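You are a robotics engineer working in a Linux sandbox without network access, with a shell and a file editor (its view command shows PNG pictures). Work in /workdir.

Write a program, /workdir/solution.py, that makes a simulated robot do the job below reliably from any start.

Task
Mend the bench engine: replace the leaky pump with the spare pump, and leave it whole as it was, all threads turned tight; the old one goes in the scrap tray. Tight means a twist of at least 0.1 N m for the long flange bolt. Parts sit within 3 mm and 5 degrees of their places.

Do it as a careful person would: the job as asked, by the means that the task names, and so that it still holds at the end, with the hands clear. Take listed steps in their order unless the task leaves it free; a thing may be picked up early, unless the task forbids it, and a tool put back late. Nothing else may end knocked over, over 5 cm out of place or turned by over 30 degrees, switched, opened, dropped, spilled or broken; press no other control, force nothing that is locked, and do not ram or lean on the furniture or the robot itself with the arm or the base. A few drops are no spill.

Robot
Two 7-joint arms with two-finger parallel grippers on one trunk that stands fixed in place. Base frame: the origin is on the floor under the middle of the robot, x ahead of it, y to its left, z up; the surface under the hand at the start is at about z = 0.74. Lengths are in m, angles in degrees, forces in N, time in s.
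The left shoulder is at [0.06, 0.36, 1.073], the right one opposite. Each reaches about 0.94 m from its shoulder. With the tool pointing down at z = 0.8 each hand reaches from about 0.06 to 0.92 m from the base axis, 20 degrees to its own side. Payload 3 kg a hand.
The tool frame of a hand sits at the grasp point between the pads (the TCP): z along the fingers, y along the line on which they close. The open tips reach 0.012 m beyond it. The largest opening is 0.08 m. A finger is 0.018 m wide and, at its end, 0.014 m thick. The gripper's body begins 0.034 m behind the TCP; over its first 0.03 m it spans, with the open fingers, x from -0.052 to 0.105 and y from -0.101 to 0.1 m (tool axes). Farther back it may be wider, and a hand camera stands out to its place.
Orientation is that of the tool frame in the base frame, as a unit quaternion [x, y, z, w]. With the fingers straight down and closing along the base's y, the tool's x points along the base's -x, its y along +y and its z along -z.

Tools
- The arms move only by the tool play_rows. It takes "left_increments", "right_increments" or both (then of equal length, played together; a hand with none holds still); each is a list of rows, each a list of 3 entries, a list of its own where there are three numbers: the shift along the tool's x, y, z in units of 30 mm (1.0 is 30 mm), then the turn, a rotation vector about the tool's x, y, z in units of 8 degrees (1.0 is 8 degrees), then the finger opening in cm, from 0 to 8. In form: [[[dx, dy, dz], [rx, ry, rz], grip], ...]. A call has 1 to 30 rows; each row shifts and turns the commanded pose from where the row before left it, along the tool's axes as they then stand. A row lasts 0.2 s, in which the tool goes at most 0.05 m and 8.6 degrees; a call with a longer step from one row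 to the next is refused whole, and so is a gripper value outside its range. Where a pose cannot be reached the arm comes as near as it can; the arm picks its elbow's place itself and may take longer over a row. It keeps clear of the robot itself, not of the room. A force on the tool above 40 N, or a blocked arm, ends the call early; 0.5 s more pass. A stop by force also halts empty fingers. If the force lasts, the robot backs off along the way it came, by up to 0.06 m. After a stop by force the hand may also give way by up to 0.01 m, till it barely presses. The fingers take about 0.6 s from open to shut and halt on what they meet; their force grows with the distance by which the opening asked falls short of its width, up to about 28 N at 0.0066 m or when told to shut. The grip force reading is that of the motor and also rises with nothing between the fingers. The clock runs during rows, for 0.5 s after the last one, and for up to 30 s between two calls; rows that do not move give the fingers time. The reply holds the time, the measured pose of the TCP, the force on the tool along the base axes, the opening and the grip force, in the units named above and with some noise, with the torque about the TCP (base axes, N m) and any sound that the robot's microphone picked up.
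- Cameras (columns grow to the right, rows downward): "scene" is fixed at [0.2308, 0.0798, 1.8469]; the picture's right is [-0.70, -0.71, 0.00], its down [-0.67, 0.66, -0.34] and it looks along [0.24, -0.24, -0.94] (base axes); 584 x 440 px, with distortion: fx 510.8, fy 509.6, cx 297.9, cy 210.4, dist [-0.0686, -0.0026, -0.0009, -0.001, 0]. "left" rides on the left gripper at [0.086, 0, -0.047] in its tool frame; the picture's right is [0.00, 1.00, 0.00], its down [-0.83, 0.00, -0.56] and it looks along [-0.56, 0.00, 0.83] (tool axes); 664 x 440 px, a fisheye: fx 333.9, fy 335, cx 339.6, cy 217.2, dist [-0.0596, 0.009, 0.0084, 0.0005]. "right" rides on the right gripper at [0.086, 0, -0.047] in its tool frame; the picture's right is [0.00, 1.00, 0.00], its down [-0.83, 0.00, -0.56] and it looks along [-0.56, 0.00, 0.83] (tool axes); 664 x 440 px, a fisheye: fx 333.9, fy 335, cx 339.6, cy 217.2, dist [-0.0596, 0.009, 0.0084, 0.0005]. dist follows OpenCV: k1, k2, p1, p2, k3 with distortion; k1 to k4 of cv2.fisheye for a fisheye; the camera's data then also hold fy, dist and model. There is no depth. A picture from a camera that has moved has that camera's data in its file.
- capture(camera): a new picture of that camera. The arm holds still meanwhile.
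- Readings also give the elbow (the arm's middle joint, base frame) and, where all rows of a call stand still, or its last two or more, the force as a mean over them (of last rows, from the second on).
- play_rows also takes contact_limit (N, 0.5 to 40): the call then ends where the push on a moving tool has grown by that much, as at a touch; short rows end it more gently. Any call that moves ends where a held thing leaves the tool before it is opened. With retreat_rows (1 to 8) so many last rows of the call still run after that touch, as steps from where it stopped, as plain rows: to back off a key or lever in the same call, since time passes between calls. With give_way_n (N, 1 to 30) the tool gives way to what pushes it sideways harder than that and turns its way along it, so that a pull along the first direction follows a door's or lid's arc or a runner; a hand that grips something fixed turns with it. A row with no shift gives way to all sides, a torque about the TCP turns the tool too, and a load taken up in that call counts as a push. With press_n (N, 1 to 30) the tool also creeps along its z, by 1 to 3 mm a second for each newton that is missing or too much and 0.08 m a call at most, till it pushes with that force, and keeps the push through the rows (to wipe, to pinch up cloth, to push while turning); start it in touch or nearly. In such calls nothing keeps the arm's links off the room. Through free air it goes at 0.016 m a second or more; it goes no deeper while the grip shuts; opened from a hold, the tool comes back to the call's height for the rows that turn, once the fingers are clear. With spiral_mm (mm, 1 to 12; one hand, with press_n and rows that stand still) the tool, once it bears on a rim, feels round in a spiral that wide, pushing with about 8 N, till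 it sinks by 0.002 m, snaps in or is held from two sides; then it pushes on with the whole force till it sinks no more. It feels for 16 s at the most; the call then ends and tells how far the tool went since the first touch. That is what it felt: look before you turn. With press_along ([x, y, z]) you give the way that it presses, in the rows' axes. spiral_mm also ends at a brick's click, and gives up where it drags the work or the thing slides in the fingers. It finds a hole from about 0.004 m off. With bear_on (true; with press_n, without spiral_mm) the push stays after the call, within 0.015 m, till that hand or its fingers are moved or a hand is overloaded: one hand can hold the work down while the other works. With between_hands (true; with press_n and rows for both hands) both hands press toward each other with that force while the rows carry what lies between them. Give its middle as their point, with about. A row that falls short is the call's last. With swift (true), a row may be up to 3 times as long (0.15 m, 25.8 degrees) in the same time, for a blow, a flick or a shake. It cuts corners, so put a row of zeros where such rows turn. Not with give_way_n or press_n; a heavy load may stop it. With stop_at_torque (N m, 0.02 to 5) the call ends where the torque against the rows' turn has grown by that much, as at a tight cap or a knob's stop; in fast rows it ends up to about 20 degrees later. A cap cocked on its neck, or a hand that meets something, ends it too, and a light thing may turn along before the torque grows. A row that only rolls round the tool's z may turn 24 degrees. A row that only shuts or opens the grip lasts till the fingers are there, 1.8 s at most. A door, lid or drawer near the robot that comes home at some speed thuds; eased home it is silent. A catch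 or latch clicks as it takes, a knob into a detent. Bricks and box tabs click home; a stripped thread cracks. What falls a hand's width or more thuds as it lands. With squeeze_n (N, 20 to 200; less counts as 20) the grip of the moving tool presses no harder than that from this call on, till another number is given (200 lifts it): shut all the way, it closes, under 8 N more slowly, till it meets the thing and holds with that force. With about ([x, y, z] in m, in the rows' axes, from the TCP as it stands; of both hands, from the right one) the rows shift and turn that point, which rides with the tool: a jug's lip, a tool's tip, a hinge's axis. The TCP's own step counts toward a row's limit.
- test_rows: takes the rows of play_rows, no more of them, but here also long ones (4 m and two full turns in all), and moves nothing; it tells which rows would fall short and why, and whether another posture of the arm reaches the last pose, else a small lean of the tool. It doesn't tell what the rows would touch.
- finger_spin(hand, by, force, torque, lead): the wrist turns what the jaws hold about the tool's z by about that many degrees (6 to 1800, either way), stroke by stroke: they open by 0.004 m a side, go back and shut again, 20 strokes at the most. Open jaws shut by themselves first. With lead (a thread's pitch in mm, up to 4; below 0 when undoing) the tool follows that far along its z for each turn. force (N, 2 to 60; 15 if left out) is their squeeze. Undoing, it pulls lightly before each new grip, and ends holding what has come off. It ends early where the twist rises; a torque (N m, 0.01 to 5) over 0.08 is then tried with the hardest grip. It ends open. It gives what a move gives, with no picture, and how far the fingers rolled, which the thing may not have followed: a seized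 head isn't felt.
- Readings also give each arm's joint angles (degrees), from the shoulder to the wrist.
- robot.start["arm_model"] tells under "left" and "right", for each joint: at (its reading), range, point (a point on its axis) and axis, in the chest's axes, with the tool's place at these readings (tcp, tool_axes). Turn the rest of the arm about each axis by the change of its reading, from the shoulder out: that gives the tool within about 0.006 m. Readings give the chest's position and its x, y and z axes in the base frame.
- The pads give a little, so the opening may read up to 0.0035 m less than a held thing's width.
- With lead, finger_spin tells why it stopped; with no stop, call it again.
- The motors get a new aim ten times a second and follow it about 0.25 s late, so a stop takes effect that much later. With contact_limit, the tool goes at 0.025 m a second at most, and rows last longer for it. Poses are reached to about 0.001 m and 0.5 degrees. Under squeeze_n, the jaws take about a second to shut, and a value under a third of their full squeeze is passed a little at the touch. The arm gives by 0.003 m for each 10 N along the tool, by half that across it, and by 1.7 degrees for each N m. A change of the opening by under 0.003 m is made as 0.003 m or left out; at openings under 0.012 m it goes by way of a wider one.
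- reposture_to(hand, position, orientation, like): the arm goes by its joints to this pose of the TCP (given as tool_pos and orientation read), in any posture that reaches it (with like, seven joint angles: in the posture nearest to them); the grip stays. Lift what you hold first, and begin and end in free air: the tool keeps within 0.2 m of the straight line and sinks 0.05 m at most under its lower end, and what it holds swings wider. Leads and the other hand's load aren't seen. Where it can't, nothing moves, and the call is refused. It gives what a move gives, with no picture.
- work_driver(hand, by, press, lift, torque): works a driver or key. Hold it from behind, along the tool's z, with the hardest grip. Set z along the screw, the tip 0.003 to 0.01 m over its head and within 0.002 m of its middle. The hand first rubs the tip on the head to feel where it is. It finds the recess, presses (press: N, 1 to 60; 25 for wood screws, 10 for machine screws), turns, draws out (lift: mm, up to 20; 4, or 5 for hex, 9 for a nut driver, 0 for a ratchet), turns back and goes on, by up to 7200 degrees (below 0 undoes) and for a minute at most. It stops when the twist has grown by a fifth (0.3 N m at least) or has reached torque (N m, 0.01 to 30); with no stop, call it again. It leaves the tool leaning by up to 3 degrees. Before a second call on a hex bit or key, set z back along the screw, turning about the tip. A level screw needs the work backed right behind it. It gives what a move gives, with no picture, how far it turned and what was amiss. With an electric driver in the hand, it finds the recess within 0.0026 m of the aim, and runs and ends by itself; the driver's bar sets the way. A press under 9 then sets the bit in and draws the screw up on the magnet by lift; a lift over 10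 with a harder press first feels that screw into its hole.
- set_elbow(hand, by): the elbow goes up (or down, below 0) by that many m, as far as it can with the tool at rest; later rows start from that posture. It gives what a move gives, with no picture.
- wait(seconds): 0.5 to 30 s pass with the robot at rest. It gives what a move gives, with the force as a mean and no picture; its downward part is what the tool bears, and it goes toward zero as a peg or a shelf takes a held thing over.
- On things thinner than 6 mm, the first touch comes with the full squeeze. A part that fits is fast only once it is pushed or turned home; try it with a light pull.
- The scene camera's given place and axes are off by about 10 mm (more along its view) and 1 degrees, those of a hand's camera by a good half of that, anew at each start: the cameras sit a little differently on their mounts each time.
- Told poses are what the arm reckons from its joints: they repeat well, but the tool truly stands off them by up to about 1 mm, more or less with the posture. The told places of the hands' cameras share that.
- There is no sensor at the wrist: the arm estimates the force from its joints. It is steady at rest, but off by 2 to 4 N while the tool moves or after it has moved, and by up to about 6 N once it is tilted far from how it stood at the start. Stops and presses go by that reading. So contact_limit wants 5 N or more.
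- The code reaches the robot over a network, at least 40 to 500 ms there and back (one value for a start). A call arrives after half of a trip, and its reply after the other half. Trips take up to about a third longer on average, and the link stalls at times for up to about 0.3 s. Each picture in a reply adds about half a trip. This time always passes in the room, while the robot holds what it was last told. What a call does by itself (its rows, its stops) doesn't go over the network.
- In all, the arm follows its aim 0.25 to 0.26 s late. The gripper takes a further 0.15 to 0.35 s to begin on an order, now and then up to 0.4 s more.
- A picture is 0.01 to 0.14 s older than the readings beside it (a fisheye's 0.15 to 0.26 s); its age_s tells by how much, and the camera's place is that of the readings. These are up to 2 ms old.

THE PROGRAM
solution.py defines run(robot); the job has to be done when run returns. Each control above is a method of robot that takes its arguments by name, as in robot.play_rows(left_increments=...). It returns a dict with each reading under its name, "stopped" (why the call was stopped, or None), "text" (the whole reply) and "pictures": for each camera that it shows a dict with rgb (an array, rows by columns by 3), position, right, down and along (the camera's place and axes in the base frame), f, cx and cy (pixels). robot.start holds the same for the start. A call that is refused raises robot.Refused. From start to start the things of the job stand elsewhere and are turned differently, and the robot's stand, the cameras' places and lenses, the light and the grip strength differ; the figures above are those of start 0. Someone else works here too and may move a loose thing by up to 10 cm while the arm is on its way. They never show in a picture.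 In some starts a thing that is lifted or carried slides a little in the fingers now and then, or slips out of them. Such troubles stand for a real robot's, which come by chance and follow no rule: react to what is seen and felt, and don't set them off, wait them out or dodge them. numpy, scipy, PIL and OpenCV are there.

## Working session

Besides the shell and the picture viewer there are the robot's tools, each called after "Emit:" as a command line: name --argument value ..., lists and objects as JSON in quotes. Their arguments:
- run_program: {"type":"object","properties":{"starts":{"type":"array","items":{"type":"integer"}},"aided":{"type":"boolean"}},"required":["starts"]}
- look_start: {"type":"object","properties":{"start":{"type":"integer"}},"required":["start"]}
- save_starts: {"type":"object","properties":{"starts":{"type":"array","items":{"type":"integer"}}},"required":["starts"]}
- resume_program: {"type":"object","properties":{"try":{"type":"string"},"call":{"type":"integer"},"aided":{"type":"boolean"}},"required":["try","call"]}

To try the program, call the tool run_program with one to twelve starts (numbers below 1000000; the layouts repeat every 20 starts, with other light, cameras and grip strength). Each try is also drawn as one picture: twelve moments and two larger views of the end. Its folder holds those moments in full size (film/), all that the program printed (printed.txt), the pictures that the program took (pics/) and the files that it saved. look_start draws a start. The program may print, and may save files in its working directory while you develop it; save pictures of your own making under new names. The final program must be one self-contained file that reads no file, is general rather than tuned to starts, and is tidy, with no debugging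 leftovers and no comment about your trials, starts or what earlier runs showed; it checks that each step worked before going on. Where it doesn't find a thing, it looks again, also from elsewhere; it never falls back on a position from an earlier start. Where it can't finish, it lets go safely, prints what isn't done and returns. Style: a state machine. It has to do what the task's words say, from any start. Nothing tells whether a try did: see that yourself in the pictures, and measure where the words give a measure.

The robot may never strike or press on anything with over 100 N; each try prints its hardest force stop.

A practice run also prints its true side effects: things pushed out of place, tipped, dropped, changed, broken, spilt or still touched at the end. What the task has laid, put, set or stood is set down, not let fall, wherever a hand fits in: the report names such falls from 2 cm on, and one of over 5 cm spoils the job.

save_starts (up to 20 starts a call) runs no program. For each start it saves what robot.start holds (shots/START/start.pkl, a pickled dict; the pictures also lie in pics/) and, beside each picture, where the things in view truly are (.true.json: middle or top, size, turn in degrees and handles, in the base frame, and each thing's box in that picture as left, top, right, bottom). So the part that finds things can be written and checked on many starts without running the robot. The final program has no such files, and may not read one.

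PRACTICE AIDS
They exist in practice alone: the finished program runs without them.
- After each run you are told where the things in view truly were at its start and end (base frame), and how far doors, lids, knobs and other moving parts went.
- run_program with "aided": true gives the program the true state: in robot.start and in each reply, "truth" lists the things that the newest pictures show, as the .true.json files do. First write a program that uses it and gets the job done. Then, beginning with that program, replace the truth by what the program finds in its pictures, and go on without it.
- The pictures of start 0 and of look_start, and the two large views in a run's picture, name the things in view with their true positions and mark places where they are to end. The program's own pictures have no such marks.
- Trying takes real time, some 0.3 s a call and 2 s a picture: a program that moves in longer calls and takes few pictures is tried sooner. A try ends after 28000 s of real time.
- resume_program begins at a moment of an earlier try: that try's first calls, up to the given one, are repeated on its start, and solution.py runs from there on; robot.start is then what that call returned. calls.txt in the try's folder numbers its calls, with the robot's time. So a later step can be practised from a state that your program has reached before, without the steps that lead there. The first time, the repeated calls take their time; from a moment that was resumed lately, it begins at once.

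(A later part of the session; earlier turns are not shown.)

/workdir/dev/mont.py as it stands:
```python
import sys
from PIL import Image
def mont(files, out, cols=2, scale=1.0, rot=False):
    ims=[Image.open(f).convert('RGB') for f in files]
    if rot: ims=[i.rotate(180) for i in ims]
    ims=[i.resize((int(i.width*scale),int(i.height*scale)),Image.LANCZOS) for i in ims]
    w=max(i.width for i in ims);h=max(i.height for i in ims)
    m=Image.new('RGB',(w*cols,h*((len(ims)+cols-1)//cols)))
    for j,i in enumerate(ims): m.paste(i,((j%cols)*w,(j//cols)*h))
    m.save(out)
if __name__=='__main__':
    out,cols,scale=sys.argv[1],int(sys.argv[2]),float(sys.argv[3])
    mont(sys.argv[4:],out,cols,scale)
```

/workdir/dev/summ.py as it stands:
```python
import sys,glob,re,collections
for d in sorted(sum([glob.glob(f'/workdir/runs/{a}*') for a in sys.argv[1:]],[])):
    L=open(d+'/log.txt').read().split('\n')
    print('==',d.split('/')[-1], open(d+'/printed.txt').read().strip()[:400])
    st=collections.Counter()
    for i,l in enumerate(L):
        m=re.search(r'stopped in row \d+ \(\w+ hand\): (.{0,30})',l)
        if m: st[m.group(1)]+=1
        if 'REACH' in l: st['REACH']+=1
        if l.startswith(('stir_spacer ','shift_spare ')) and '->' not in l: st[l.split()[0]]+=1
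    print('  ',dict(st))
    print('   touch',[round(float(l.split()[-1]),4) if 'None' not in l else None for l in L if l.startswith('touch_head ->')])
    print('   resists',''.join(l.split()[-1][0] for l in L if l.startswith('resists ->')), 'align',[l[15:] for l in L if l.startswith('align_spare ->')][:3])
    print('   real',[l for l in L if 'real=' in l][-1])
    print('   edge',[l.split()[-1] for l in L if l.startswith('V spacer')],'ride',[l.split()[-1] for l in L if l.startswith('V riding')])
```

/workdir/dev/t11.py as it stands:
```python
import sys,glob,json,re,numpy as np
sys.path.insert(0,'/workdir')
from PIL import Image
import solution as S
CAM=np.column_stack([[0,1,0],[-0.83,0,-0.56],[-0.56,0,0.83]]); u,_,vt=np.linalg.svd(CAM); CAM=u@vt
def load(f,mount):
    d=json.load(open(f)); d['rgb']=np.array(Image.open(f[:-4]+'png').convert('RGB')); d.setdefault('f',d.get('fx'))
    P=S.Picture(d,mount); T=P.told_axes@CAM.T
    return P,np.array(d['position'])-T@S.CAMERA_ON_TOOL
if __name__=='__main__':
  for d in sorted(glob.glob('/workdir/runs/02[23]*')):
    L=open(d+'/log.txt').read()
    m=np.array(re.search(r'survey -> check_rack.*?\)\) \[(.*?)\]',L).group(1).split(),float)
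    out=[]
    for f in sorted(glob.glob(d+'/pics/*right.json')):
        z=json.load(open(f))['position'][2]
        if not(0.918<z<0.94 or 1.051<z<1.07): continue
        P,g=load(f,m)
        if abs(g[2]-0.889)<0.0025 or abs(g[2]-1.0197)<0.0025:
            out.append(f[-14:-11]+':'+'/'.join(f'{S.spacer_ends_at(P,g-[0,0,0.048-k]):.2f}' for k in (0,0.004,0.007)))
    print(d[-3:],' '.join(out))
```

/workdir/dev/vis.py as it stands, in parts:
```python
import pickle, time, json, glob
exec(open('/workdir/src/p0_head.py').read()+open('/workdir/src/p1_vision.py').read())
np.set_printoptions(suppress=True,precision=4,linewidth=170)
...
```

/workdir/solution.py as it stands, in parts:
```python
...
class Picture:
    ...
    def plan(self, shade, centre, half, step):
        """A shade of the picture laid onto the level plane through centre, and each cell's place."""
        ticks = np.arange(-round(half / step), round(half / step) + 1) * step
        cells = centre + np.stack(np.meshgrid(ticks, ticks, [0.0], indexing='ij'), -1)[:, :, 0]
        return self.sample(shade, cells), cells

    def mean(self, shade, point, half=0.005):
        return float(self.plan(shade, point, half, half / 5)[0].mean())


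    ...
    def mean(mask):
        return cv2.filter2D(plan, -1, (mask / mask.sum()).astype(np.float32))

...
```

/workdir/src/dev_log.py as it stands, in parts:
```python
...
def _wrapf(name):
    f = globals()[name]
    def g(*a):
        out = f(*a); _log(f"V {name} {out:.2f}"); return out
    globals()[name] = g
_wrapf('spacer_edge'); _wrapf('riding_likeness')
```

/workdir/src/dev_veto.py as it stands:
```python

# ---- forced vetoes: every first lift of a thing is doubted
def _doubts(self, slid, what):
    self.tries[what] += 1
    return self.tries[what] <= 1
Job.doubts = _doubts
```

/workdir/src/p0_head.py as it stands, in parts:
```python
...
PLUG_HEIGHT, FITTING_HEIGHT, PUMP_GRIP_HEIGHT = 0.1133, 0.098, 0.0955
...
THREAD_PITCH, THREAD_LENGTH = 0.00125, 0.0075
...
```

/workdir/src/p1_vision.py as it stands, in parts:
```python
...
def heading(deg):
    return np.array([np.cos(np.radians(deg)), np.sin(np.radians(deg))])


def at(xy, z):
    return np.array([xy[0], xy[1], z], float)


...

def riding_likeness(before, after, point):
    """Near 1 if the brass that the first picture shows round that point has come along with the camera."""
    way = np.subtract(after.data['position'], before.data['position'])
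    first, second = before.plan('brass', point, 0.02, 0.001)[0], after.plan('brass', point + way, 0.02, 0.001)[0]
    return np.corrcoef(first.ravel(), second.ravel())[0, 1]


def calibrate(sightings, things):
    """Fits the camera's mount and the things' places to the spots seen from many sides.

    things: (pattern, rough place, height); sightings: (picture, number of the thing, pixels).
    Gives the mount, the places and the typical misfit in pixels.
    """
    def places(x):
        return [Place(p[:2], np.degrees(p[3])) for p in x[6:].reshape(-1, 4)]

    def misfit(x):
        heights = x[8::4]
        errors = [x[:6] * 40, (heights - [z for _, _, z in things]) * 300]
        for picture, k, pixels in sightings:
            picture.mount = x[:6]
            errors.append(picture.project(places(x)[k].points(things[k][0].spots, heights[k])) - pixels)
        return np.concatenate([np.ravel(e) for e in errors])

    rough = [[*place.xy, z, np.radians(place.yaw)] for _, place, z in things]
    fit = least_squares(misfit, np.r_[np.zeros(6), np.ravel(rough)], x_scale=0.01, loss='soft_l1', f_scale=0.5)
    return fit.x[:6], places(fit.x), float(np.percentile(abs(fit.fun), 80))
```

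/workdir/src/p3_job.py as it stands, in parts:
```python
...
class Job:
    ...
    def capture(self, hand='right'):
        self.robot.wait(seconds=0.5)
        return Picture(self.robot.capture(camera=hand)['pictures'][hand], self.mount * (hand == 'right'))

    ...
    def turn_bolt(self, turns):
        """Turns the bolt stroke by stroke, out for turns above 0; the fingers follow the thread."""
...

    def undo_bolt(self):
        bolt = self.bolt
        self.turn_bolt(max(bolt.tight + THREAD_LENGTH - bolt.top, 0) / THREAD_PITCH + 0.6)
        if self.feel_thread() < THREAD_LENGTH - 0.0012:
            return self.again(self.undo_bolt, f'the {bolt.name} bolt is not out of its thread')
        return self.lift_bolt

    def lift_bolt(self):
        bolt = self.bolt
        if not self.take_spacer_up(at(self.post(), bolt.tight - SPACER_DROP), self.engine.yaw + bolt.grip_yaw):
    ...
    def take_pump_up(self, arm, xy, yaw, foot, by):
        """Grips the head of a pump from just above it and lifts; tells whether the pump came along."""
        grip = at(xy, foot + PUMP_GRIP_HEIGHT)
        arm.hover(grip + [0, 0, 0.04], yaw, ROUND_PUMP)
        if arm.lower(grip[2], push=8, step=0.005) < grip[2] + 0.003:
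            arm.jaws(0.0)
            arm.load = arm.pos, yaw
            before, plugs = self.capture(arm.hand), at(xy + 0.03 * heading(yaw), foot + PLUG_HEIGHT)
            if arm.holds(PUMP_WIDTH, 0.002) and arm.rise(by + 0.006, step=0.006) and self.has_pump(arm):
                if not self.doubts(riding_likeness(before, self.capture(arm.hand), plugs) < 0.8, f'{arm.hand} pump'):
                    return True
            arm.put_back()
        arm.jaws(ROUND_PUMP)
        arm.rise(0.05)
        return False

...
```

Emit:
resume_program --try "027_start13" --call 94 --aided true

```text
start 13: the program ran to its end; ended at 1287 s after 626 calls; force stops 0; side effects: none; picture: runs/029_start13/film.png
truly, at the start (base frame, m): spare pump middle [0.554, -0.476, 0.808], turned -88.0 degrees; spacer middle [0.364, -0.085, 0.945], turned -90.0 degrees; spacer middle [0.364, -0.235, 0.945], turned -90.0 degrees; spacer middle [0.514, -0.16, 0.945], turned -90.0 degrees; long flange bolt middle [0.364, -0.085, 0.939], turned -90.0 degrees; long flange bolt middle [0.364, -0.235, 0.939], turned -90.0 degrees; long flange bolt middle [0.514, -0.16, 0.939], turned -90.0 degrees; leaky pump middle [0.43, -0.16, 0.963], turned -90.0 degrees; swap scrap top [0.455, 0.125, 0.756], turned -90.0 degrees; bench engine middle [0.46, -0.16, 0.846], turned -90.0 degrees; scrap tray middle [0.455, 0.125, 0.767], turned -90.0 degrees; pump change leaflet middle [0.737, -0.074, 0.873], turned -88.0 degrees; engine board middle [0.455, -0.16, 0.766], turned -90.0 degrees
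truly, at the end (base frame, m): spare pump middle [0.554, -0.476, 0.808], turned -88.0 degrees; spacer middle [0.364, -0.085, 0.945], turned -90.0 degrees; spacer middle [0.364, -0.234, 0.945], turned -88.0 degrees; spacer middle [0.514, -0.16, 0.945], turned -90.0 degrees; long flange bolt middle [0.364, -0.235, 0.946], turned 177.0 degrees; long flange bolt middle [0.514, -0.16, 0.939], turned -90.0 degrees; leaky pump middle [0.43, -0.16, 0.963], turned -90.0 degrees; swap scrap top [0.455, 0.125, 0.756], turned -90.0 degrees; bench engine middle [0.46, -0.16, 0.846], turned -90.0 degrees; engine board middle [0.455, -0.16, 0.766], turned -90.0 degrees; pump change leaflet middle [0.737, -0.074, 0.873], turned -88.0 degrees; scrap tray middle [0.455, 0.125, 0.767], turned -90.0 degrees
 lift True [(1.019, 1.0)]
n_in 2 first back ('WEDGE', [(0.946, 0.0)]) | in [('free', [(0.946, -59.0)]), ('free', [(0.946, -119.0)])] | out [('free', [(0.946, -59.0)]), ('free', [(0.946, 0.0)]), ('free', [(0.946, 60.0)]), ('free', [(0.946, 120.0)]), ('free', [(0.946, -180.0)])]
   lift True [(1.018, -180.0)]
n_in 3 first back ('WEDGE', [(0.946, -179.0)]) | in [('free', [(0.946, 121.0)]), ('free', [(0.946, 61.0)]), ('free', [(0.945, 1.0)])] | out [('free', [(0.946, 60.0)]), ('free', [(0.946, 121.0)]), ('free', [(0.946, -180.0)]), ('free', [(0.946, -120.0)]), ('free', [(0.946, -60.0)]), ('free', [(0.946, 0.0)])]
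   lift True [(1.019, 1.0)]
n_in 6 first back ('WEDGE', [(0.946, 1.0)]) | in [('free', [(0.946, -59.0)]), ('free', [(0.946, -120.0)]), ('free', [(0.945, -180.0)]), ('free', [(0.945, 121.0)]), ('free', [(0.945, 61.0)]), ('free', [(0.945, 1.0)])] | out [('free', [(0.945, 61.0)]), ('free', [(0.945, 121.0)]), ('free', [(0.945, -179.0)]), ('free', [(0.946, -119.0)]), ('free', [(0.946, -60.0)]), ('free', [(0.946, 0.0)]), ('free', [(0.946, 60.0)]), ('free', [(0.946, 121.0)]), ('free', [(0.946, 179.0)])]
   lift True [(1.018, 178.0)]
n_in 1 first back ('WEDGE', [(0.946, -180.0)]) | in [('free', [(0.946, 121.0)])] | out [('free', [(0.946, -179.0)]), ('free', [(0.946, -121.0)]), ('free', [(0.946, -60.0)]), ('free', [(0.946, 0.0)])]
   lift True [(1.019, 0.0)]
n_in 2 first back ('WEDGE', [(0.946, 1.0)]) | in [('free', [(0.946, -59.0)]), ('free', [(0.946, -119.0)])] | out [('free', [(0.946, -59.0)]), ('free', [(0.946, 1.0)]), ('free', [(0.946, 61.0)]), ('free', [(0.946, 121.0)]), ('free', [(0.946, -179.0)])]
   lift True [(1.019, -179.0)]
n_in 3 first back ('WEDGE', [(0.946, -179.0)]) | in [('free', [(0.946, 121.0)]), ('free', [(0.946, 61.0)]), ('free', [(0.945, 1.0)])] | out [('free', [(0.946, 61.0)]), ('free', [(0.946, 121.0)]), ('free', [(0.946, -179.0)]), ('free', [(0.946, -120.0)]), ('free', [(0.946, -60.0)]), ('free', [(0.946, 0.0)])]
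   lift True [(1.019, 0.0)]
n_in 6 first back ('WEDGE', [(0.946, 2.0)]) | in [('free', [(0.946, -59.0)]), ('free', [(0.946, -119.0)]), ('free', [(0.945, -179.0)]), ('free', [(0.945, 120.0)]), ('free', [(0.945, 60.0)]), ('free', [(0.945, 0.0)])] | out [('free', [(0.945, 60.0)]), ('free', [(0.945, 120.0)]), ('free', [(0.945, -179.0)]), ('free', [(0.946, -120.0)]), ('free', [(0.946, -60.0)]), ('free', [(0.946, 0.0)]), ('free', [(0.946, 60.0)]), ('free', [(0.946, 118.0)]), ('free', [(0.946, 178.0)])]
   lift True [(1.019, 177.0)]
```

```bash
cd /workdir; cat > dev/t13.py <<'E'
import sys,glob,json,re,numpy as np
sys.path.insert(0,'/workdir'); sys.path.insert(0,'/workdir/dev')
import solution as S
from t11 import load, CAM
def pt(pg,fw=0.03):
    p,g=pg; t=np.array(p.data['position'])-g; t[2]=0; return g+fw*t/np.linalg.norm(t)+[0,0,S.PLUG_HEIGHT-S.PUMP_GRIP_HEIGHT]
def ch(before, after, point):
    way = np.subtract(after.data['position'], before.data['position'])
    a = before.plan('brass', point, 0.02, 0.001)[0]; b=after.plan('brass', point + way, 0.02, 0.001)[0]
    d=b-a; d-=np.median(d)
    return f'{abs(d).mean():.3f}/{(abs(d)>0.3).mean():.2f}/{np.ptp(a):.1f}'
for d in sorted(glob.glob('/workdir/runs/02[67]*')):
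  for hand in ('right','left'):
    fs=sorted(glob.glob(d+f'/pics/*{hand}.json')); z=[json.load(open(f))['position'][2] for f in fs]
    if '026' in d: pairs=[(fs[i],fs[i+2]) for i in range(len(fs)-2) if z[i]<0.92 and abs(z[i+1]-z[i])<0.001 and 0.06<z[i+2]-z[i]<0.07]
    else: pairs=[(fs[i],fs[i+1]) for i in range(len(fs)-1) if (abs(z[i]-0.8945)<0.003 or abs(z[i]-1.0495)<0.003) and 0.01<z[i+1]-z[i]<0.09]
    if not pairs: continue
    P=[(load(a,np.zeros(6)),load(b,np.zeros(6))) for a,b in pairs]
    print(d[-11:],hand,'same',*[ch(a[0],b[0],pt(a)) for a,b in P], *(['diff']+[ch(P[0][0][0],b[0],pt(P[0][0])) for a,b in P[1:]] if '026' in d else [pairs[0][0][-14:]]))
E
python3 dev/t13.py; ls runs/027_start15/pics/*left.png
```

```text
/026_start1 right same 0.030/0.02/0.8 0.027/0.01/0.9 0.042/0.03/1.0 0.040/0.02/1.0 diff 0.101/0.14/0.8 0.130/0.18/0.8 0.142/0.20/0.8
026_start13 right same 0.017/0.00/0.9 0.031/0.02/1.0 0.047/0.04/1.0 0.051/0.05/1.1 diff 0.107/0.14/0.9 0.149/0.22/0.9 0.157/0.22/0.9
026_start15 right same 0.018/0.00/0.8 0.012/0.00/0.8 0.030/0.01/0.9 0.024/0.02/1.0 diff 0.135/0.17/0.8 0.129/0.16/0.8 0.131/0.15/0.8
/026_start3 right same 0.019/0.00/0.9 0.025/0.00/1.0 0.024/0.00/1.0 0.034/0.01/1.0 diff 0.115/0.14/0.9 0.161/0.22/0.9 0.173/0.25/0.9
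/026_start6 right same 0.027/0.00/0.8 0.016/0.00/0.8 0.031/0.00/0.9 0.032/0.00/0.9 diff 0.098/0.12/0.8 0.144/0.20/0.8 0.160/0.22/0.8
/026_start7 right same 0.015/0.00/0.8 0.018/0.00/0.8 0.023/0.00/0.9 0.029/0.00/0.9 diff 0.090/0.12/0.8 0.119/0.17/0.8 0.140/0.20/0.8
/027_start1 right same 0.065/0.01/0.4 0.064/0.01/0.4 0.090/0.05/0.4 095_right.json
027_start11 right same 0.015/0.00/1.0 0.012/0.00/0.9 0.093/0.03/0.7 0.096/0.03/0.7 0.116/0.00/0.3 0.115/0.00/0.3 0.092/0.01/0.3 0.095/0.02/0.3 0.023/0.00/0.9 049_right.json
027_start11 left same 0.013/0.00/0.2 0.014/0.00/0.2 /713_left.json
027_start13 right same 0.069/0.03/0.7 096_right.json
027_start15 right same 0.008/0.00/0.8 0.011/0.00/0.8 0.059/0.00/0.4 0.066/0.01/0.4 0.085/0.05/0.3 0.093/0.05/0.4 0.075/0.00/0.5 0.078/0.00/0.6 0.008/0.00/0.6 050_right.json
027_start15 left same 0.027/0.00/0.9 0.027/0.00/0.8 /481_left.json
/027_start3 right same 0.100/0.04/0.7 0.097/0.04/0.8 0.122/0.01/0.4 0.110/0.00/0.3 0.080/0.01/0.3 092_right.json
/027_start4 right same 0.017/0.00/0.9 0.015/0.00/0.9 0.113/0.06/0.7 0.114/0.05/0.8 0.097/0.00/0.3 0.096/0.02/0.3 0.086/0.01/0.3 052_right.json
/027_start6 right same 0.110/0.05/0.7 0.118/0.06/0.8 0.124/0.05/0.3 094_right.json
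/027_start7 right same 0.075/0.03/0.7 0.075/0.03/0.7 0.092/0.03/0.4 0.091/0.04/0.3 0.078/0.01/0.3 0.077/0.01/0.3 0.015/0.00/0.8 0.016/0.00/0.8 094_right.json
/027_start7 left same 0.021/0.00/0.8 0.020/0.00/0.7 /472_left.json
runs/027_start15/pics/000_left.png
runs/027_start15/pics/481_left.png
runs/027_start15/pics/485_left.png
runs/027_start15/pics/500_left.png
runs/027_start15/pics/503_left.png
```

```bash
cd /workdir; P=runs/027_start15/pics; Q=runs/027_start11/pics; python3 dev/mont.py /tmp/m.png 2 0.7 $P/481_left.png $P/485_left.png $(ls $Q/*left.png | sed -n 2,3p)
```

```text
(no output)
```

View /tmp/m.png

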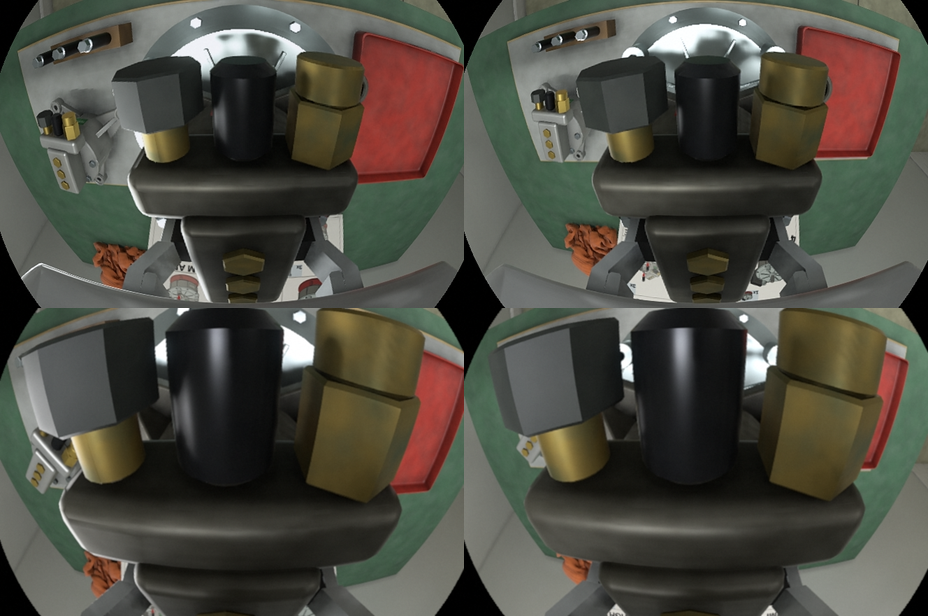

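```bash
cd /workdir; python3 - <<'E'
def sub(path, a, b):
    s=open(path).read(); assert s.count(a)==1,(path,a,s.count(a)); open(path,'w').write(s.replace(a,b))
V,J,H='src/p1_vision.py','src/p3_job.py','src/p0_head.py'
s=open(V).read(); i=s.index('def riding_likeness'); j=s.index('def calibrate')
s=s[:i]+'''def brass_moved(before, after, point):
    """The share of a patch, which rides with the camera from that point on, where brass has come or gone."""
    way = np.subtract(after.data['position'], before.data['position'])
    change = after.plan('brass', point + way, 0.02, 0.001)[0] - before.plan('brass', point, 0.02, 0.001)[0]
    return np.mean(abs(change - np.median(change)) > 0.3)


'''+s[j:]
open(V,'w').write(s)
sub(J,"at(xy + 0.03 * heading(yaw), foot + PLUG_HEIGHT)","at(xy - 0.03 * heading(yaw), foot + PLUG_HEIGHT)")
sub(J,"riding_likeness(before, self.capture(arm.hand), plugs) < 0.8","brass_moved(before, self.capture(arm.hand), plugs) > 0.08")
sub(J,'''    def undo_bolt(self):
        bolt = self.bolt
        self.turn_bolt(max(bolt.tight + THREAD_LENGTH - bolt.top, 0) / THREAD_PITCH + 0.6)
''','''    def undo_bolt(self):
        """A bolt that was set back catches in the mouth of its thread, and is freed by way of a turn inward."""
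        bolt = self.bolt
        turns = max(bolt.tight + THREAD_LENGTH - bolt.top, 0) / THREAD_PITCH
        if turns < 1:
            self.turn_bolt(-1 / 3)
            turns += 1 / 3
        self.turn_bolt(turns + 0.6)
''')
sub('src/dev_log.py',"_wrapf('riding_likeness')","_wrapf('brass_moved')")
sub('dev/summ.py',"V riding","V brass")
E
sed -n '/def turn_bolt/,/def resists/p' src/p3_job.py; python3 -c "
import numpy as np
for sw in (60,120): print(360*(-1/3)/(-sw), np.ceil(360*(-1/3)/(-sw)))"; ./build.sh dev_log.py dev_veto.py
```

```text
    def turn_bolt(self, turns):
        """Turns the bolt stroke by stroke, out for turns above 0; the fingers follow the thread."""
        arm, bolt = self.right, self.bolt
        sweep = np.sign(turns) * bolt.sweep
        yaw = self.engine.yaw + 90 - sweep / 2
        stroke = ([[NOTHING, NOTHING, 0.0]] + roll_rows(sweep, 0.0)
                  + [[NOTHING, NOTHING, ROUND_HEAD]] + roll_rows(-sweep, ROUND_HEAD))
        strokes, per_call = int(np.ceil(360 * turns / sweep)), 30 // len(stroke)
        self.straddle_head(yaw)
        for done in range(0, strokes, per_call):
            top = bolt.top + THREAD_PITCH * done * sweep / 360
            arm.settle(at(self.post(), np.clip(top, bolt.tight, bolt.tight + THREAD_LENGTH) - HEAD_DROP), yaw)
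            if not arm.play(stroke * min(per_call, strokes - done)):
                arm.jaws(ROUND_HEAD)

    def resists(self):
2.0 2.0
1.0 1.0
979 ../solution.py
```

Emit:
run_program --starts '[1,13,3,6,4,15]' --aided true

```text
start 1: the program ran to its end; ended at 1579 s after 767 calls; force stops 0; side effects: none; picture: runs/030_start1/film.png
truly, at the start (base frame, m): spare pump middle [0.601, -0.208, 0.808], turned -54.0 degrees; spacer middle [0.464, 0.215, 0.945], turned -90.0 degrees; spacer middle [0.464, 0.065, 0.945], turned -90.0 degrees; spacer middle [0.614, 0.14, 0.945], turned -90.0 degrees; long flange bolt middle [0.464, 0.215, 0.939], turned -90.0 degrees; long flange bolt middle [0.464, 0.065, 0.939], turned -90.0 degrees; long flange bolt middle [0.614, 0.14, 0.939], turned -90.0 degrees; leaky pump middle [0.53, 0.14, 0.963], turned -90.0 degrees; swap scrap top [0.555, 0.425, 0.756], turned -90.0 degrees; bench engine middle [0.56, 0.14, 0.846], turned -90.0 degrees; scrap tray middle [0.555, 0.425, 0.767], turned -90.0 degrees
truly, at the end (base frame, m): spare pump middle [0.53, 0.14, 0.963], turned -90.0 degrees; spacer middle [0.464, 0.215, 0.945], turned -91.0 degrees; spacer middle [0.464, 0.066, 0.945], turned -91.0 degrees; spacer middle [0.615, 0.14, 0.945], turned -90.0 degrees; long flange bolt middle [0.464, 0.215, 0.939], turned -52.0 degrees; long flange bolt middle [0.464, 0.065, 0.939], turned 11.0 degrees; long flange bolt middle [0.614, 0.14, 0.939], turned -71.0 degrees; leaky pump middle [0.554, 0.419, 0.812], turned -90.0 degrees; bench engine middle [0.56, 0.14, 0.846], turned -90.0 degrees
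Trying again: the right bolt did not come out with its spacer.
Trying again: the front bolt did not come out with its spacer.
Trying again: the left bolt did not come out with its spacer.
Trying again: the leaky pump did not come off.
Trying again: the spare pump did not come up.
Trying again: the left bolt did not come out of the rack.
Trying again: the front bolt did not come out of the rack.
Trying again: the right bolt did not come out of the rack.
Done: the spare pump is on, its bolts are tight and the leaky pump is in the scrap tray.

start 13: the program ran to its end; ended at 1933 s after 771 calls; force stops 0; side effects: none; picture: runs/030_start13/film.png
truly, at the start (base frame, m): spare pump middle [0.554, -0.476, 0.808], turned -88.0 degrees; spacer middle [0.364, -0.085, 0.945], turned -90.0 degrees; spacer middle [0.364, -0.235, 0.945], turned -90.0 degrees; spacer middle [0.514, -0.16, 0.945], turned -90.0 degrees; long flange bolt middle [0.364, -0.085, 0.939], turned -90.0 degrees; long flange bolt middle [0.364, -0.235, 0.939], turned -90.0 degrees; long flange bolt middle [0.514, -0.16, 0.939], turned -90.0 degrees; leaky pump middle [0.43, -0.16, 0.963], turned -90.0 degrees; swap scrap top [0.455, 0.125, 0.756], turned -90.0 degrees; bench engine middle [0.46, -0.16, 0.846], turned -90.0 degrees; scrap tray middle [0.455, 0.125, 0.767], turned -90.0 degrees; pump change leaflet middle [0.737, -0.074, 0.873], turned -88.0 degrees; engine board middle [0.455, -0.16, 0.766], turned -90.0 degrees
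truly, at the end (base frame, m): spare pump middle [0.43, -0.16, 0.963], turned -90.0 degrees; spacer middle [0.363, -0.085, 0.945], turned -90.0 degrees; spacer middle [0.364, -0.234, 0.945], turned -90.0 degrees; spacer middle [0.513, -0.16, 0.945], turned -90.0 degrees; long flange bolt middle [0.364, -0.085, 0.939], turned 16.0 degrees; long flange bolt middle [0.364, -0.235, 0.939], turned -48.0 degrees; long flange bolt middle [0.514, -0.16, 0.939], turned 46.0 degrees; leaky pump middle [0.453, 0.118, 0.812], turned -90.0 degrees; swap scrap top [0.455, 0.125, 0.756], turned -90.0 degrees; bench engine middle [0.46, -0.16, 0.846], turned -90.0 degrees
Trying again: the right bolt did not come out with its spacer.
Trying again: the front bolt did not come out with its spacer.
Trying again: the left bolt did not come out with its spacer.
Trying again: the leaky pump did not come off.
Trying again: the spare pump did not come up.
Trying again: the left bolt did not come out of the rack.
Trying again: the front bolt did not come out of the rack.
Trying again: the right bolt did not come out of the rack.
Done: the spare pump is on, its bolts are tight and the leaky pump is in the scrap tray.

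start 3: the program ran to its end; ended at 1644 s after 782 calls; force stops 0; side effects: swap leaky was dropped, not set down; picture: runs/030_start3/film.png
truly, at the start (base frame, m): spare pump middle [0.613, -0.451, 0.808], turned -150.0 degrees; spacer middle [0.514, 0.015, 0.945], turned -90.0 degrees; spacer middle [0.514, -0.135, 0.945], turned -90.0 degrees; spacer middle [0.664, -0.06, 0.945], turned -90.0 degrees; long flange bolt middle [0.514, 0.015, 0.939], turned -90.0 degrees; long flange bolt middle [0.514, -0.135, 0.939], turned -90.0 degrees; long flange bolt middle [0.664, -0.06, 0.939], turned -90.0 degrees; leaky pump middle [0.58, -0.06, 0.963], turned -90.0 degrees; swap scrap top [0.605, 0.225, 0.756], turned -90.0 degrees; bench engine middle [0.61, -0.06, 0.846], turned -90.0 degrees
truly, at the end (base frame, m): spare pump middle [0.58, -0.06, 0.963], turned -90.0 degrees; spacer middle [0.514, 0.015, 0.945], turned -90.0 degrees; spacer middle [0.513, -0.135, 0.945], turned -90.0 degrees; spacer middle [0.663, -0.061, 0.945], turned -91.0 degrees; long flange bolt middle [0.514, 0.015, 0.939], turned 7.0 degrees; long flange bolt middle [0.513, -0.135, 0.939], turned 3.0 degrees; long flange bolt middle [0.664, -0.06, 0.939], turned 28.0 degrees; leaky pump middle [0.598, 0.229, 0.812], turned -91.0 degrees; swap scrap top [0.605, 0.225, 0.756], turned -90.0 degrees; bench engine middle [0.61, -0.06, 0.846], turned -90.0 degrees
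Trying again: the right bolt did not come out with its spacer.
Trying again: the front bolt did not come out with its spacer.
Trying again: the left bolt did not come out with its spacer.
Trying again: the leaky pump did not come off.
Trying again: the leaky pump met something above the floor of the tray.
Trying again: the leaky pump met something above the floor of the tray.
Trying again: the leaky pump met something above the floor of the tray.
Trying again: the spare pump did not come up.
Trying again: the left bolt did not come out of the rack.
Trying again: the front bolt did not come out of the rack.
Trying again: the right bolt did not come out of the rack.
Done: the spare pump is on, its bolts are tight and the leaky pump is in the scrap tray.

start 6: the program ran to its end; ended at 1601 s after 758 calls; force stops 0; side effects: none; picture: runs/030_start6/film.png
truly, at the start (base frame, m): spare pump middle [0.612, -0.512, 0.808], turned -170.0 degrees; spacer middle [0.514, -0.035, 0.945], turned -90.0 degrees; spacer middle [0.514, -0.185, 0.945], turned -90.0 degrees; spacer middle [0.664, -0.11, 0.945], turned -90.0 degrees; long flange bolt middle [0.514, -0.035, 0.939], turned -90.0 degrees; long flange bolt middle [0.514, -0.185, 0.939], turned -90.0 degrees; long flange bolt middle [0.664, -0.11, 0.939], turned -90.0 degrees; leaky pump middle [0.58, -0.11, 0.963], turned -90.0 degrees; swap scrap top [0.605, 0.175, 0.756], turned -90.0 degrees; bench engine middle [0.61, -0.11, 0.846], turned -90.0 degrees; scrap tray middle [0.605, 0.175, 0.767], turned -90.0 degrees
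truly, at the end (base frame, m): spare pump middle [0.58, -0.11, 0.963], turned -90.0 degrees; spacer middle [0.514, -0.035, 0.945], turned -90.0 degrees; spacer middle [0.514, -0.185, 0.945], turned -90.0 degrees; spacer middle [0.665, -0.11, 0.945], turned -91.0 degrees; long flange bolt middle [0.514, -0.035, 0.939], turned 31.0 degrees; long flange bolt middle [0.514, -0.185, 0.939], turned 12.0 degrees; long flange bolt middle [0.664, -0.11, 0.939], turned -74.0 degrees; leaky pump middle [0.604, 0.17, 0.812], turned -90.0 degrees; swap scrap top [0.605, 0.175, 0.756], turned -90.0 degrees; bench engine middle [0.61, -0.11, 0.846], turned -90.0 degrees
Trying again: the right bolt did not come out with its spacer.
Trying again: the front bolt did not come out with its spacer.
Trying again: the left bolt did not come out with its spacer.
Trying again: the leaky pump did not come off.
Trying again: the spare pump did not come up.
Trying again: the left bolt did not come out of the rack.
Trying again: the front bolt did not come out of the rack.
Trying again: the right bolt did not come out of the rack.
Done: the spare pump is on, its bolts are tight and the leaky pump is in the scrap tray.

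start 4: the program ran to its end; ended at 1671 s after 779 calls; force stops 0; side effects: none; picture: runs/030_start4/film.png
truly, at the start (base frame, m): spare pump middle [0.479, -0.327, 0.808], turned 136.0 degrees; spacer middle [0.464, 0.065, 0.945], turned -90.0 degrees; spacer middle [0.464, -0.085, 0.945], turned -90.0 degrees; spacer middle [0.614, -0.01, 0.945], turned -90.0 degrees; long flange bolt middle [0.464, 0.065, 0.939], turned -90.0 degrees; long flange bolt middle [0.464, -0.085, 0.939], turned -90.0 degrees; long flange bolt middle [0.614, -0.01, 0.939], turned -90.0 degrees; leaky pump middle [0.53, -0.01, 0.963], turned -90.0 degrees; swap scrap top [0.555, 0.275, 0.756], turned -90.0 degrees
truly, at the end (base frame, m): spare pump middle [0.531, -0.01, 0.963], turned -90.0 degrees; spacer middle [0.465, 0.065, 0.945], turned -91.0 degrees; spacer middle [0.465, -0.085, 0.945], turned -90.0 degrees; spacer middle [0.614, -0.01, 0.945], turned -90.0 degrees; long flange bolt middle [0.465, 0.065, 0.939], turned -48.0 degrees; long flange bolt middle [0.464, -0.085, 0.939], turned 6.0 degrees; long flange bolt middle [0.614, -0.01, 0.939], turned 23.0 degrees; leaky pump middle [0.554, 0.269, 0.812], turned -90.0 degrees; bench engine middle [0.56, -0.01, 0.846], turned -90.0 degrees
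Trying again: the spare pump could not be shifted.
Trying again: the right bolt did not come out with its spacer.
Trying again: the front bolt did not come out with its spacer.
Trying again: the left bolt did not come out with its spacer.
Trying again: the leaky pump did not come off.
Trying again: the left bolt did not come out of the rack.
Trying again: the front bolt did not come out of the rack.
Trying again: the right bolt did not come out of the rack.
Done: the spare pump is on, its bolts are tight and the leaky pump is in the scrap tray.

start 15: the program ran to its end; ended at 1618 s after 792 calls; force stops 0; side effects: none; picture: runs/030_start15/film.png
truly, at the start (base frame, m): spare pump middle [0.553, -0.325, 0.808], turned -100.0 degrees; spacer middle [0.464, 0.015, 0.945], turned -90.0 degrees; spacer middle [0.464, -0.135, 0.945], turned -90.0 degrees; spacer middle [0.614, -0.06, 0.945], turned -90.0 degrees; long flange bolt middle [0.464, 0.015, 0.939], turned -90.0 degrees; long flange bolt middle [0.464, -0.135, 0.939], turned -90.0 degrees; long flange bolt middle [0.614, -0.06, 0.939], turned -90.0 degrees; leaky pump middle [0.53, -0.06, 0.963], turned -90.0 degrees; swap scrap top [0.555, 0.225, 0.756], turned -90.0 degrees; bench engine middle [0.56, -0.06, 0.846], turned -90.0 degrees; scrap tray middle [0.555, 0.225, 0.767], turned -90.0 degrees
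truly, at the end (base frame, m): spare pump middle [0.53, -0.06, 0.963], turned -90.0 degrees; spacer middle [0.464, 0.015, 0.945], turned -91.0 degrees; spacer middle [0.464, -0.135, 0.945], turned -90.0 degrees; spacer middle [0.614, -0.06, 0.945], turned -91.0 degrees; long flange bolt middle [0.464, 0.015, 0.939], turned -100.0 degrees; long flange bolt middle [0.464, -0.135, 0.939], turned 20.0 degrees; long flange bolt middle [0.614, -0.06, 0.939], turned 39.0 degrees; leaky pump middle [0.555, 0.215, 0.812], turned -90.0 degrees; swap scrap top [0.555, 0.225, 0.756], turned -90.0 degrees; bench engine middle [0.56, -0.06, 0.846], turned -90.0 degrees
Trying again: the spare pump could not be shifted.
Trying again: the right bolt did not come out with its spacer.
Trying again: the front bolt did not come out with its spacer.
Trying again: the left bolt did not come out with its spacer.
Trying again: the leaky pump did not come off.
Trying again: the left bolt did not come out of the rack.
Trying again: the left bolt did not come out of the rack.
Trying again: the front bolt did not come out of the rack.
Trying again: the right bolt did not come out of the rack.
Done: the spare pump is on, its bolts are tight and the leaky pump is in the scrap tray.
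```

```bash
cd /workdir; awk '/^lift_leaky left/{c++} /^check_scrap ->/{exit} c>=1' runs/030_start3/log.txt | cut -c1-190; python3 dev/summ.py 030 | grep -E "^==|edge" | cut -c1-200 | sed 's/Trying again.*//'
```

```text
lift_leaky left t=806 real=782
  [808] r n6  p[ 0.4796 -0.321   1.0989] e[ 0.1 -0.2 89.7] F[-0.6, 0.7, -2.6] w0.0 g32.3  
  [811] r n12  p[ 0.5692 -0.0614  1.1565] e[ 0.2  0.2 -0.1] F[-0.3, 0.3, -1.3] w0.0 g32.3  
  [814] r n8  p[ 0.5134 -0.3612  1.1493] e[0.3 0.1 0.2] F[0.6, 2.5, -0.2] w0.0 g32.5  
  [818] l n16  p[ 0.5641 -0.0611  1.1105] e[ 0.  -0.1 -0.2] F[-0.9, 0.7, -1.7] w0.0799 g0.1  
  [819] l n1  p[ 0.564  -0.0603  1.1102] e[ 0.  -0.1 -0.3] F[-0.3, 0.3, -0.8] w0.0659 g0.1  
  [820] l n3  p[ 0.5643 -0.0605  1.0423] e[ 0.  -0.1 -0.3] F[-0.2, 0.9, -0.4] w0.0659 g0.1  
  [823] l n8 8 p[ 0.5644 -0.0604  1.002 ] e[ 0.  -0.1 -0.3] F[0.0, 0.5, -0.2] w0.0659 g0.1  
  [824] l n1  p[ 0.5646 -0.0598  1.0017] e[ 0.  -0.1 -0.2] F[2.1, 1.8, -0.6] w0.044 g43.3  
  [829] l n14  p[ 0.5642 -0.0609  1.0825] e[-0.   0.  -0.2] F[0.6, 0.5, -19.4] w0.044 g42.7  
V brass_moved 0.00
  [837] l n29 10 p[ 0.5646 -0.0597  1.002 ] e[ 0.1  0.1 -0.2] F[0.2, 2.1, -13.7] w0.044 g42.5 stopped in row 29 (left hand): the force on the tool changed by as much as  
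  [838] l n2 10 p[ 0.5646 -0.0598  1.002 ] e[-0.   0.  -0.2] F[-0.1, 1.6, -8.6] w0.044 g42.4  
  [840] l n1  p[ 0.5646 -0.0597  1.0024] e[-0.   0.  -0.3] F[-0.4, 0.4, -0.3] w0.0659 g0.1  
  [842] l n2  p[ 0.5636 -0.0604  1.049 ] e[-0.   0.  -0.3] F[1.3, 1.1, -1.5] w0.0659 g0.2  
  [843] l n2  p[ 0.5642 -0.0602  1.1099] e[-0.   0.  -0.3] F[-0.5, 1.4, -2.5] w0.0659 g0.0  
  [847] l n16  p[0.4226 0.5404 1.1976] e[-0.   0.  -0.2] F[0.2, 0.5, -0.1] w0.0659 g0.0  
lift_leaky -> lift_leaky
lift_leaky left t=847 real=832
  [850] r n8  p[ 0.5682 -0.0606  1.155 ] e[0.  0.2 0.2] F[-0.5, 0.9, -0.6] w0.0 g31.4  
  [855] r n8  p[ 0.5141 -0.3596  1.1501] e[0.1 0.2 0.2] F[-0.6, -0.1, -1.4] w0.0 g31.7  
  [859] l n16  p[ 0.5615 -0.0596  1.1117] e[-0.1 -0.2 -0.6] F[0.3, -1.1, -0.9] w0.0659 g0.1  
  [861] l n3  p[ 0.5642 -0.0619  1.042 ] e[ 0.  -0.1 -1.1] F[-0.9, -0.3, -0.3] w0.0659 g0.1  
  [862] l n1 12 p[ 0.5639 -0.0615  1.0422] e[-0.1 -0.1 -0.6] F[-0.7, -0.7, -0.3] w0.0659 g0.0  
  [864] l n9 8 p[ 0.5643 -0.0611  1.0026] e[ 0.  -0.1 -0.6] F[0.4, 0.1, 0.2] w0.0659 g0.0  
  [866] l n1  p[ 0.5643 -0.0597  1.0026] e[ 0.2 -0.1 -0.3] F[-0.2, 4.3, -0.6] w0.044 g43.6  
  [871] l n14  p[ 0.5644 -0.0616  1.0835] e[-0.2 -0.1 -0.6] F[-0.9, 0.5, -19.3] w0.0438 g43.2  
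V brass_moved 0.12
lift_leaky -> scrap_leaky
scrap_leaky left t=871 real=856
  [876] l n14  p[0.5849 0.2168 1.0849] e[0.  0.2 0.2] F[-0.1, 0.2, -18.9] w0.0438 g43.3  
  [879] r n8  p[ 0.5355 -0.0612  1.1152] e[0.1 0.2 0.1] F[-0.2, 0.6, -0.3] w0.0 g32.4  
  [881] l n1  p[0.5883 0.2201 1.0842] e[0.  0.2 0.2] F[-1.2, 0.1, -18.0] w0.0438 g43.2  
  [884] l n9  p[0.5893 0.22   0.906 ] e[-0.1 -0.1  0.1] F[-1.0, 0.8, -17.6] w0.0438 g43.5  
  [887] l n23 10 p[0.5894 0.2206 0.8758] e[-0.3 -0.1  0.1] F[-1.0, 0.4, -14.1] w0.0438 g42.9 stopped in row 14 (left hand): the force on the tool changed by as much as  
  [888] l n13 10 p[0.5891 0.2205 0.8759] e[-0.2 -0.1  0.2] F[-1.2, 0.3, -14.1] w0.0438 g43.3 stopped in row 3 (left hand): the force on the tool changed by as much as w 
  [891] l n11  p[0.5892 0.2187 1.0843] e[ 0.5 -0.   0.1] F[0.8, 1.1, -18.7] w0.0438 g43.0  
scrap_leaky -> scrap_leaky
scrap_leaky left t=891 real=874
  [892] l n1  p[0.5881 0.2204 1.0847] e[ 0.5  0.  -0.3] F[0.3, 0.0, -19.2] w0.0438 g43.5  
  [894] r n1  p[ 0.535  -0.0616  1.1147] e[0.1 0.2 0.2] F[-0.2, 1.7, -0.6] w0.0 g32.1  
  [896] l n1  p[0.5881 0.2203 1.0846] e[ 0.5  0.  -0.3] F[0.3, 0.1, -19.2] w0.0438 g42.4  
  [899] l n9  p[0.5877 0.2204 0.9073] e[-0.   0.  -0.3] F[-0.7, 0.3, -17.9] w0.0438 g43.1  
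  [902] l n23 10 p[0.5883 0.2205 0.8763] e[-0.1  0.1 -0.3] F[1.2, 0.0, -16.5] w0.0438 g43.3 stopped in row 13 (left hand): the force on the tool changed by as much as  
  [903] l n13 10 p[0.5884 0.2208 0.8763] e[-0.   0.1 -0.3] F[0.8, -0.1, -15.7] w0.0438 g43.2 stopped in row 3 (left hand): the force on the tool changed by as much as w 
  [906] l n11  p[0.5878 0.2202 1.0846] e[-0.   0.1 -0.3] F[0.0, 0.0, -19.1] w0.0438 g43.0  
scrap_leaky -> scrap_leaky
scrap_leaky left t=906 real=892
  [907] l n1  p[0.5881 0.2204 1.0848] e[0.  0.2 0.2] F[-0.3, 0.2, -18.3] w0.0438 g42.9  
  [908] r n1  p[ 0.5353 -0.0613  1.1158] e[0.1 0.2 0.2] F[-0.5, 1.4, -1.1] w0.0 g32.0  
  [910] l n1  p[0.5881 0.2204 1.0848] e[0.  0.2 0.2] F[-0.4, 0.2, -18.2] w0.0438 g42.7  
  [913] l n9  p[0.5886 0.2208 0.9067] e[0.  0.1 0.2] F[-0.4, 0.7, -18.0] w0.0438 g43.4  
  [916] l n23 10 p[0.5887 0.221  0.8765] e[0.  0.2 0.2] F[-0.5, 0.2, -14.5] w0.0438 g43.6 stopped in row 13 (left hand): the force on the tool changed by as much as  
  [917] l n13 10 p[0.5888 0.2211 0.8766] e[0.  0.2 0.2] F[-0.2, -0.1, -15.1] w0.0438 g43.1 stopped in row 3 (left hand): the force on the tool changed by as much as w 
  [920] l n11  p[0.587  0.2211 1.0836] e[-0.  -0.3  0.2] F[-0.7, 1.2, -20.0] w0.0438 g42.7  
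scrap_leaky -> scrap_leaky
scrap_leaky left t=920 real=908
  [921] l n1  p[0.5885 0.2204 1.0852] e[-0.  -0.3  0.2] F[-1.4, 1.2, -19.1] w0.0438 g43.1  
  [922] r n1  p[ 0.5352 -0.0613  1.1157] e[0.1 0.2 0.2] F[-0.5, 1.6, -2.3] w0.0 g31.9  
  [924] l n1  p[0.5884 0.2205 1.0851] e[-0.  -0.3  0.2] F[-1.7, 1.3, -19.0] w0.0438 g42.5  
  [926] l n9  p[0.5885 0.2204 1.0214] e[ 0.2 -0.3  0.2] F[-1.1, 0.4, -0.2] w0.0 g33.7 stopped in row 4 (left hand): the held thing left the tool; the commanded p 
  [927] l n1  p[0.5885 0.2204 1.0215] e[ 0.2 -0.3  0.2] F[-1.0, 0.2, -0.1] w0.028 g0.1  
  [928] l n3  p[0.5878 0.2206 1.1094] e[-0.1 -0.2  0.2] F[-0.3, 0.7, -0.7] w0.028 g0.0  
  [931] l n10  p[0.4196 0.5406 1.1996] e[-0.1 -0.2  0.1] F[0.7, -0.6, -0.4] w0.028 g0.1  
scrap_leaky -> check_scrap
check_scrap left t=931 real=916
  [932] r n5  p[0.5671 0.1006 1.0994] e[-0.1  0.2  0.2] F[-0.6, 0.7, -0.4] w0.0 g31.8  
== 030_start1 
   edge ['1.38', '1.41', '0.95', '1.00', '1.64', '1.55', '1.32', '1.32', '1.24', '1.31', '1.26', '1.31'] ride ['0.02', '0.02', '0.00', '0.00']
== 030_start13 
   edge ['1.57', '1.57', '0.90', '0.86', '1.68', '1.66', '1.25', '1.11', '1.29', '1.32', '1.75', '1.68'] ride ['0.00', '0.01', '0.02', '0.02']
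== 030_start15 
   edge ['1.33', '1.18', '0.89', '0.92', '1.38', '1.40', '1.34', '1.39', '1.41', '1.28', '1.50', '1.48'] ride ['0.01', '0.01', '0.00', '0.00', '0.00']
== 030_start3 
   edge ['1.43', '1.46', '0.96', '0.98', '1.55', '1.57', '1.17', '1.28', '1.01', '1.26', '1.67', '1.64'] ride ['0.00', '0.12', '0.00', '0.00']
== 030_start4 
   edge ['1.24', '1.22', '0.92', '0.95', '1.55', '1.60', '1.30', '1.32', '1.44', '1.33', '1.40', '1.39'] ride ['0.00', '0.00', '0.00', '0.00', '0.00']
== 030_start6 
   edge ['1.33', '1.28', '0.86', '0.99', '1.46', '1.59', '1.25', '1.31', '1.28', '1.26', '1.34', '1.20'] ride ['0.01', '0.00', '0.00', '0.00']
```

```bash
cd /workdir; P=runs/030_start3/pics; ls $P/*left.png; python3 dev/mont.py /tmp/m.png 2 0.8 $(ls $P/*left.png | sed -n 4,5p)
```

```text
runs/030_start3/pics/000_left.png
runs/030_start3/pics/419_left.png
runs/030_start3/pics/422_left.png
runs/030_start3/pics/440_left.png
runs/030_start3/pics/443_left.png
```

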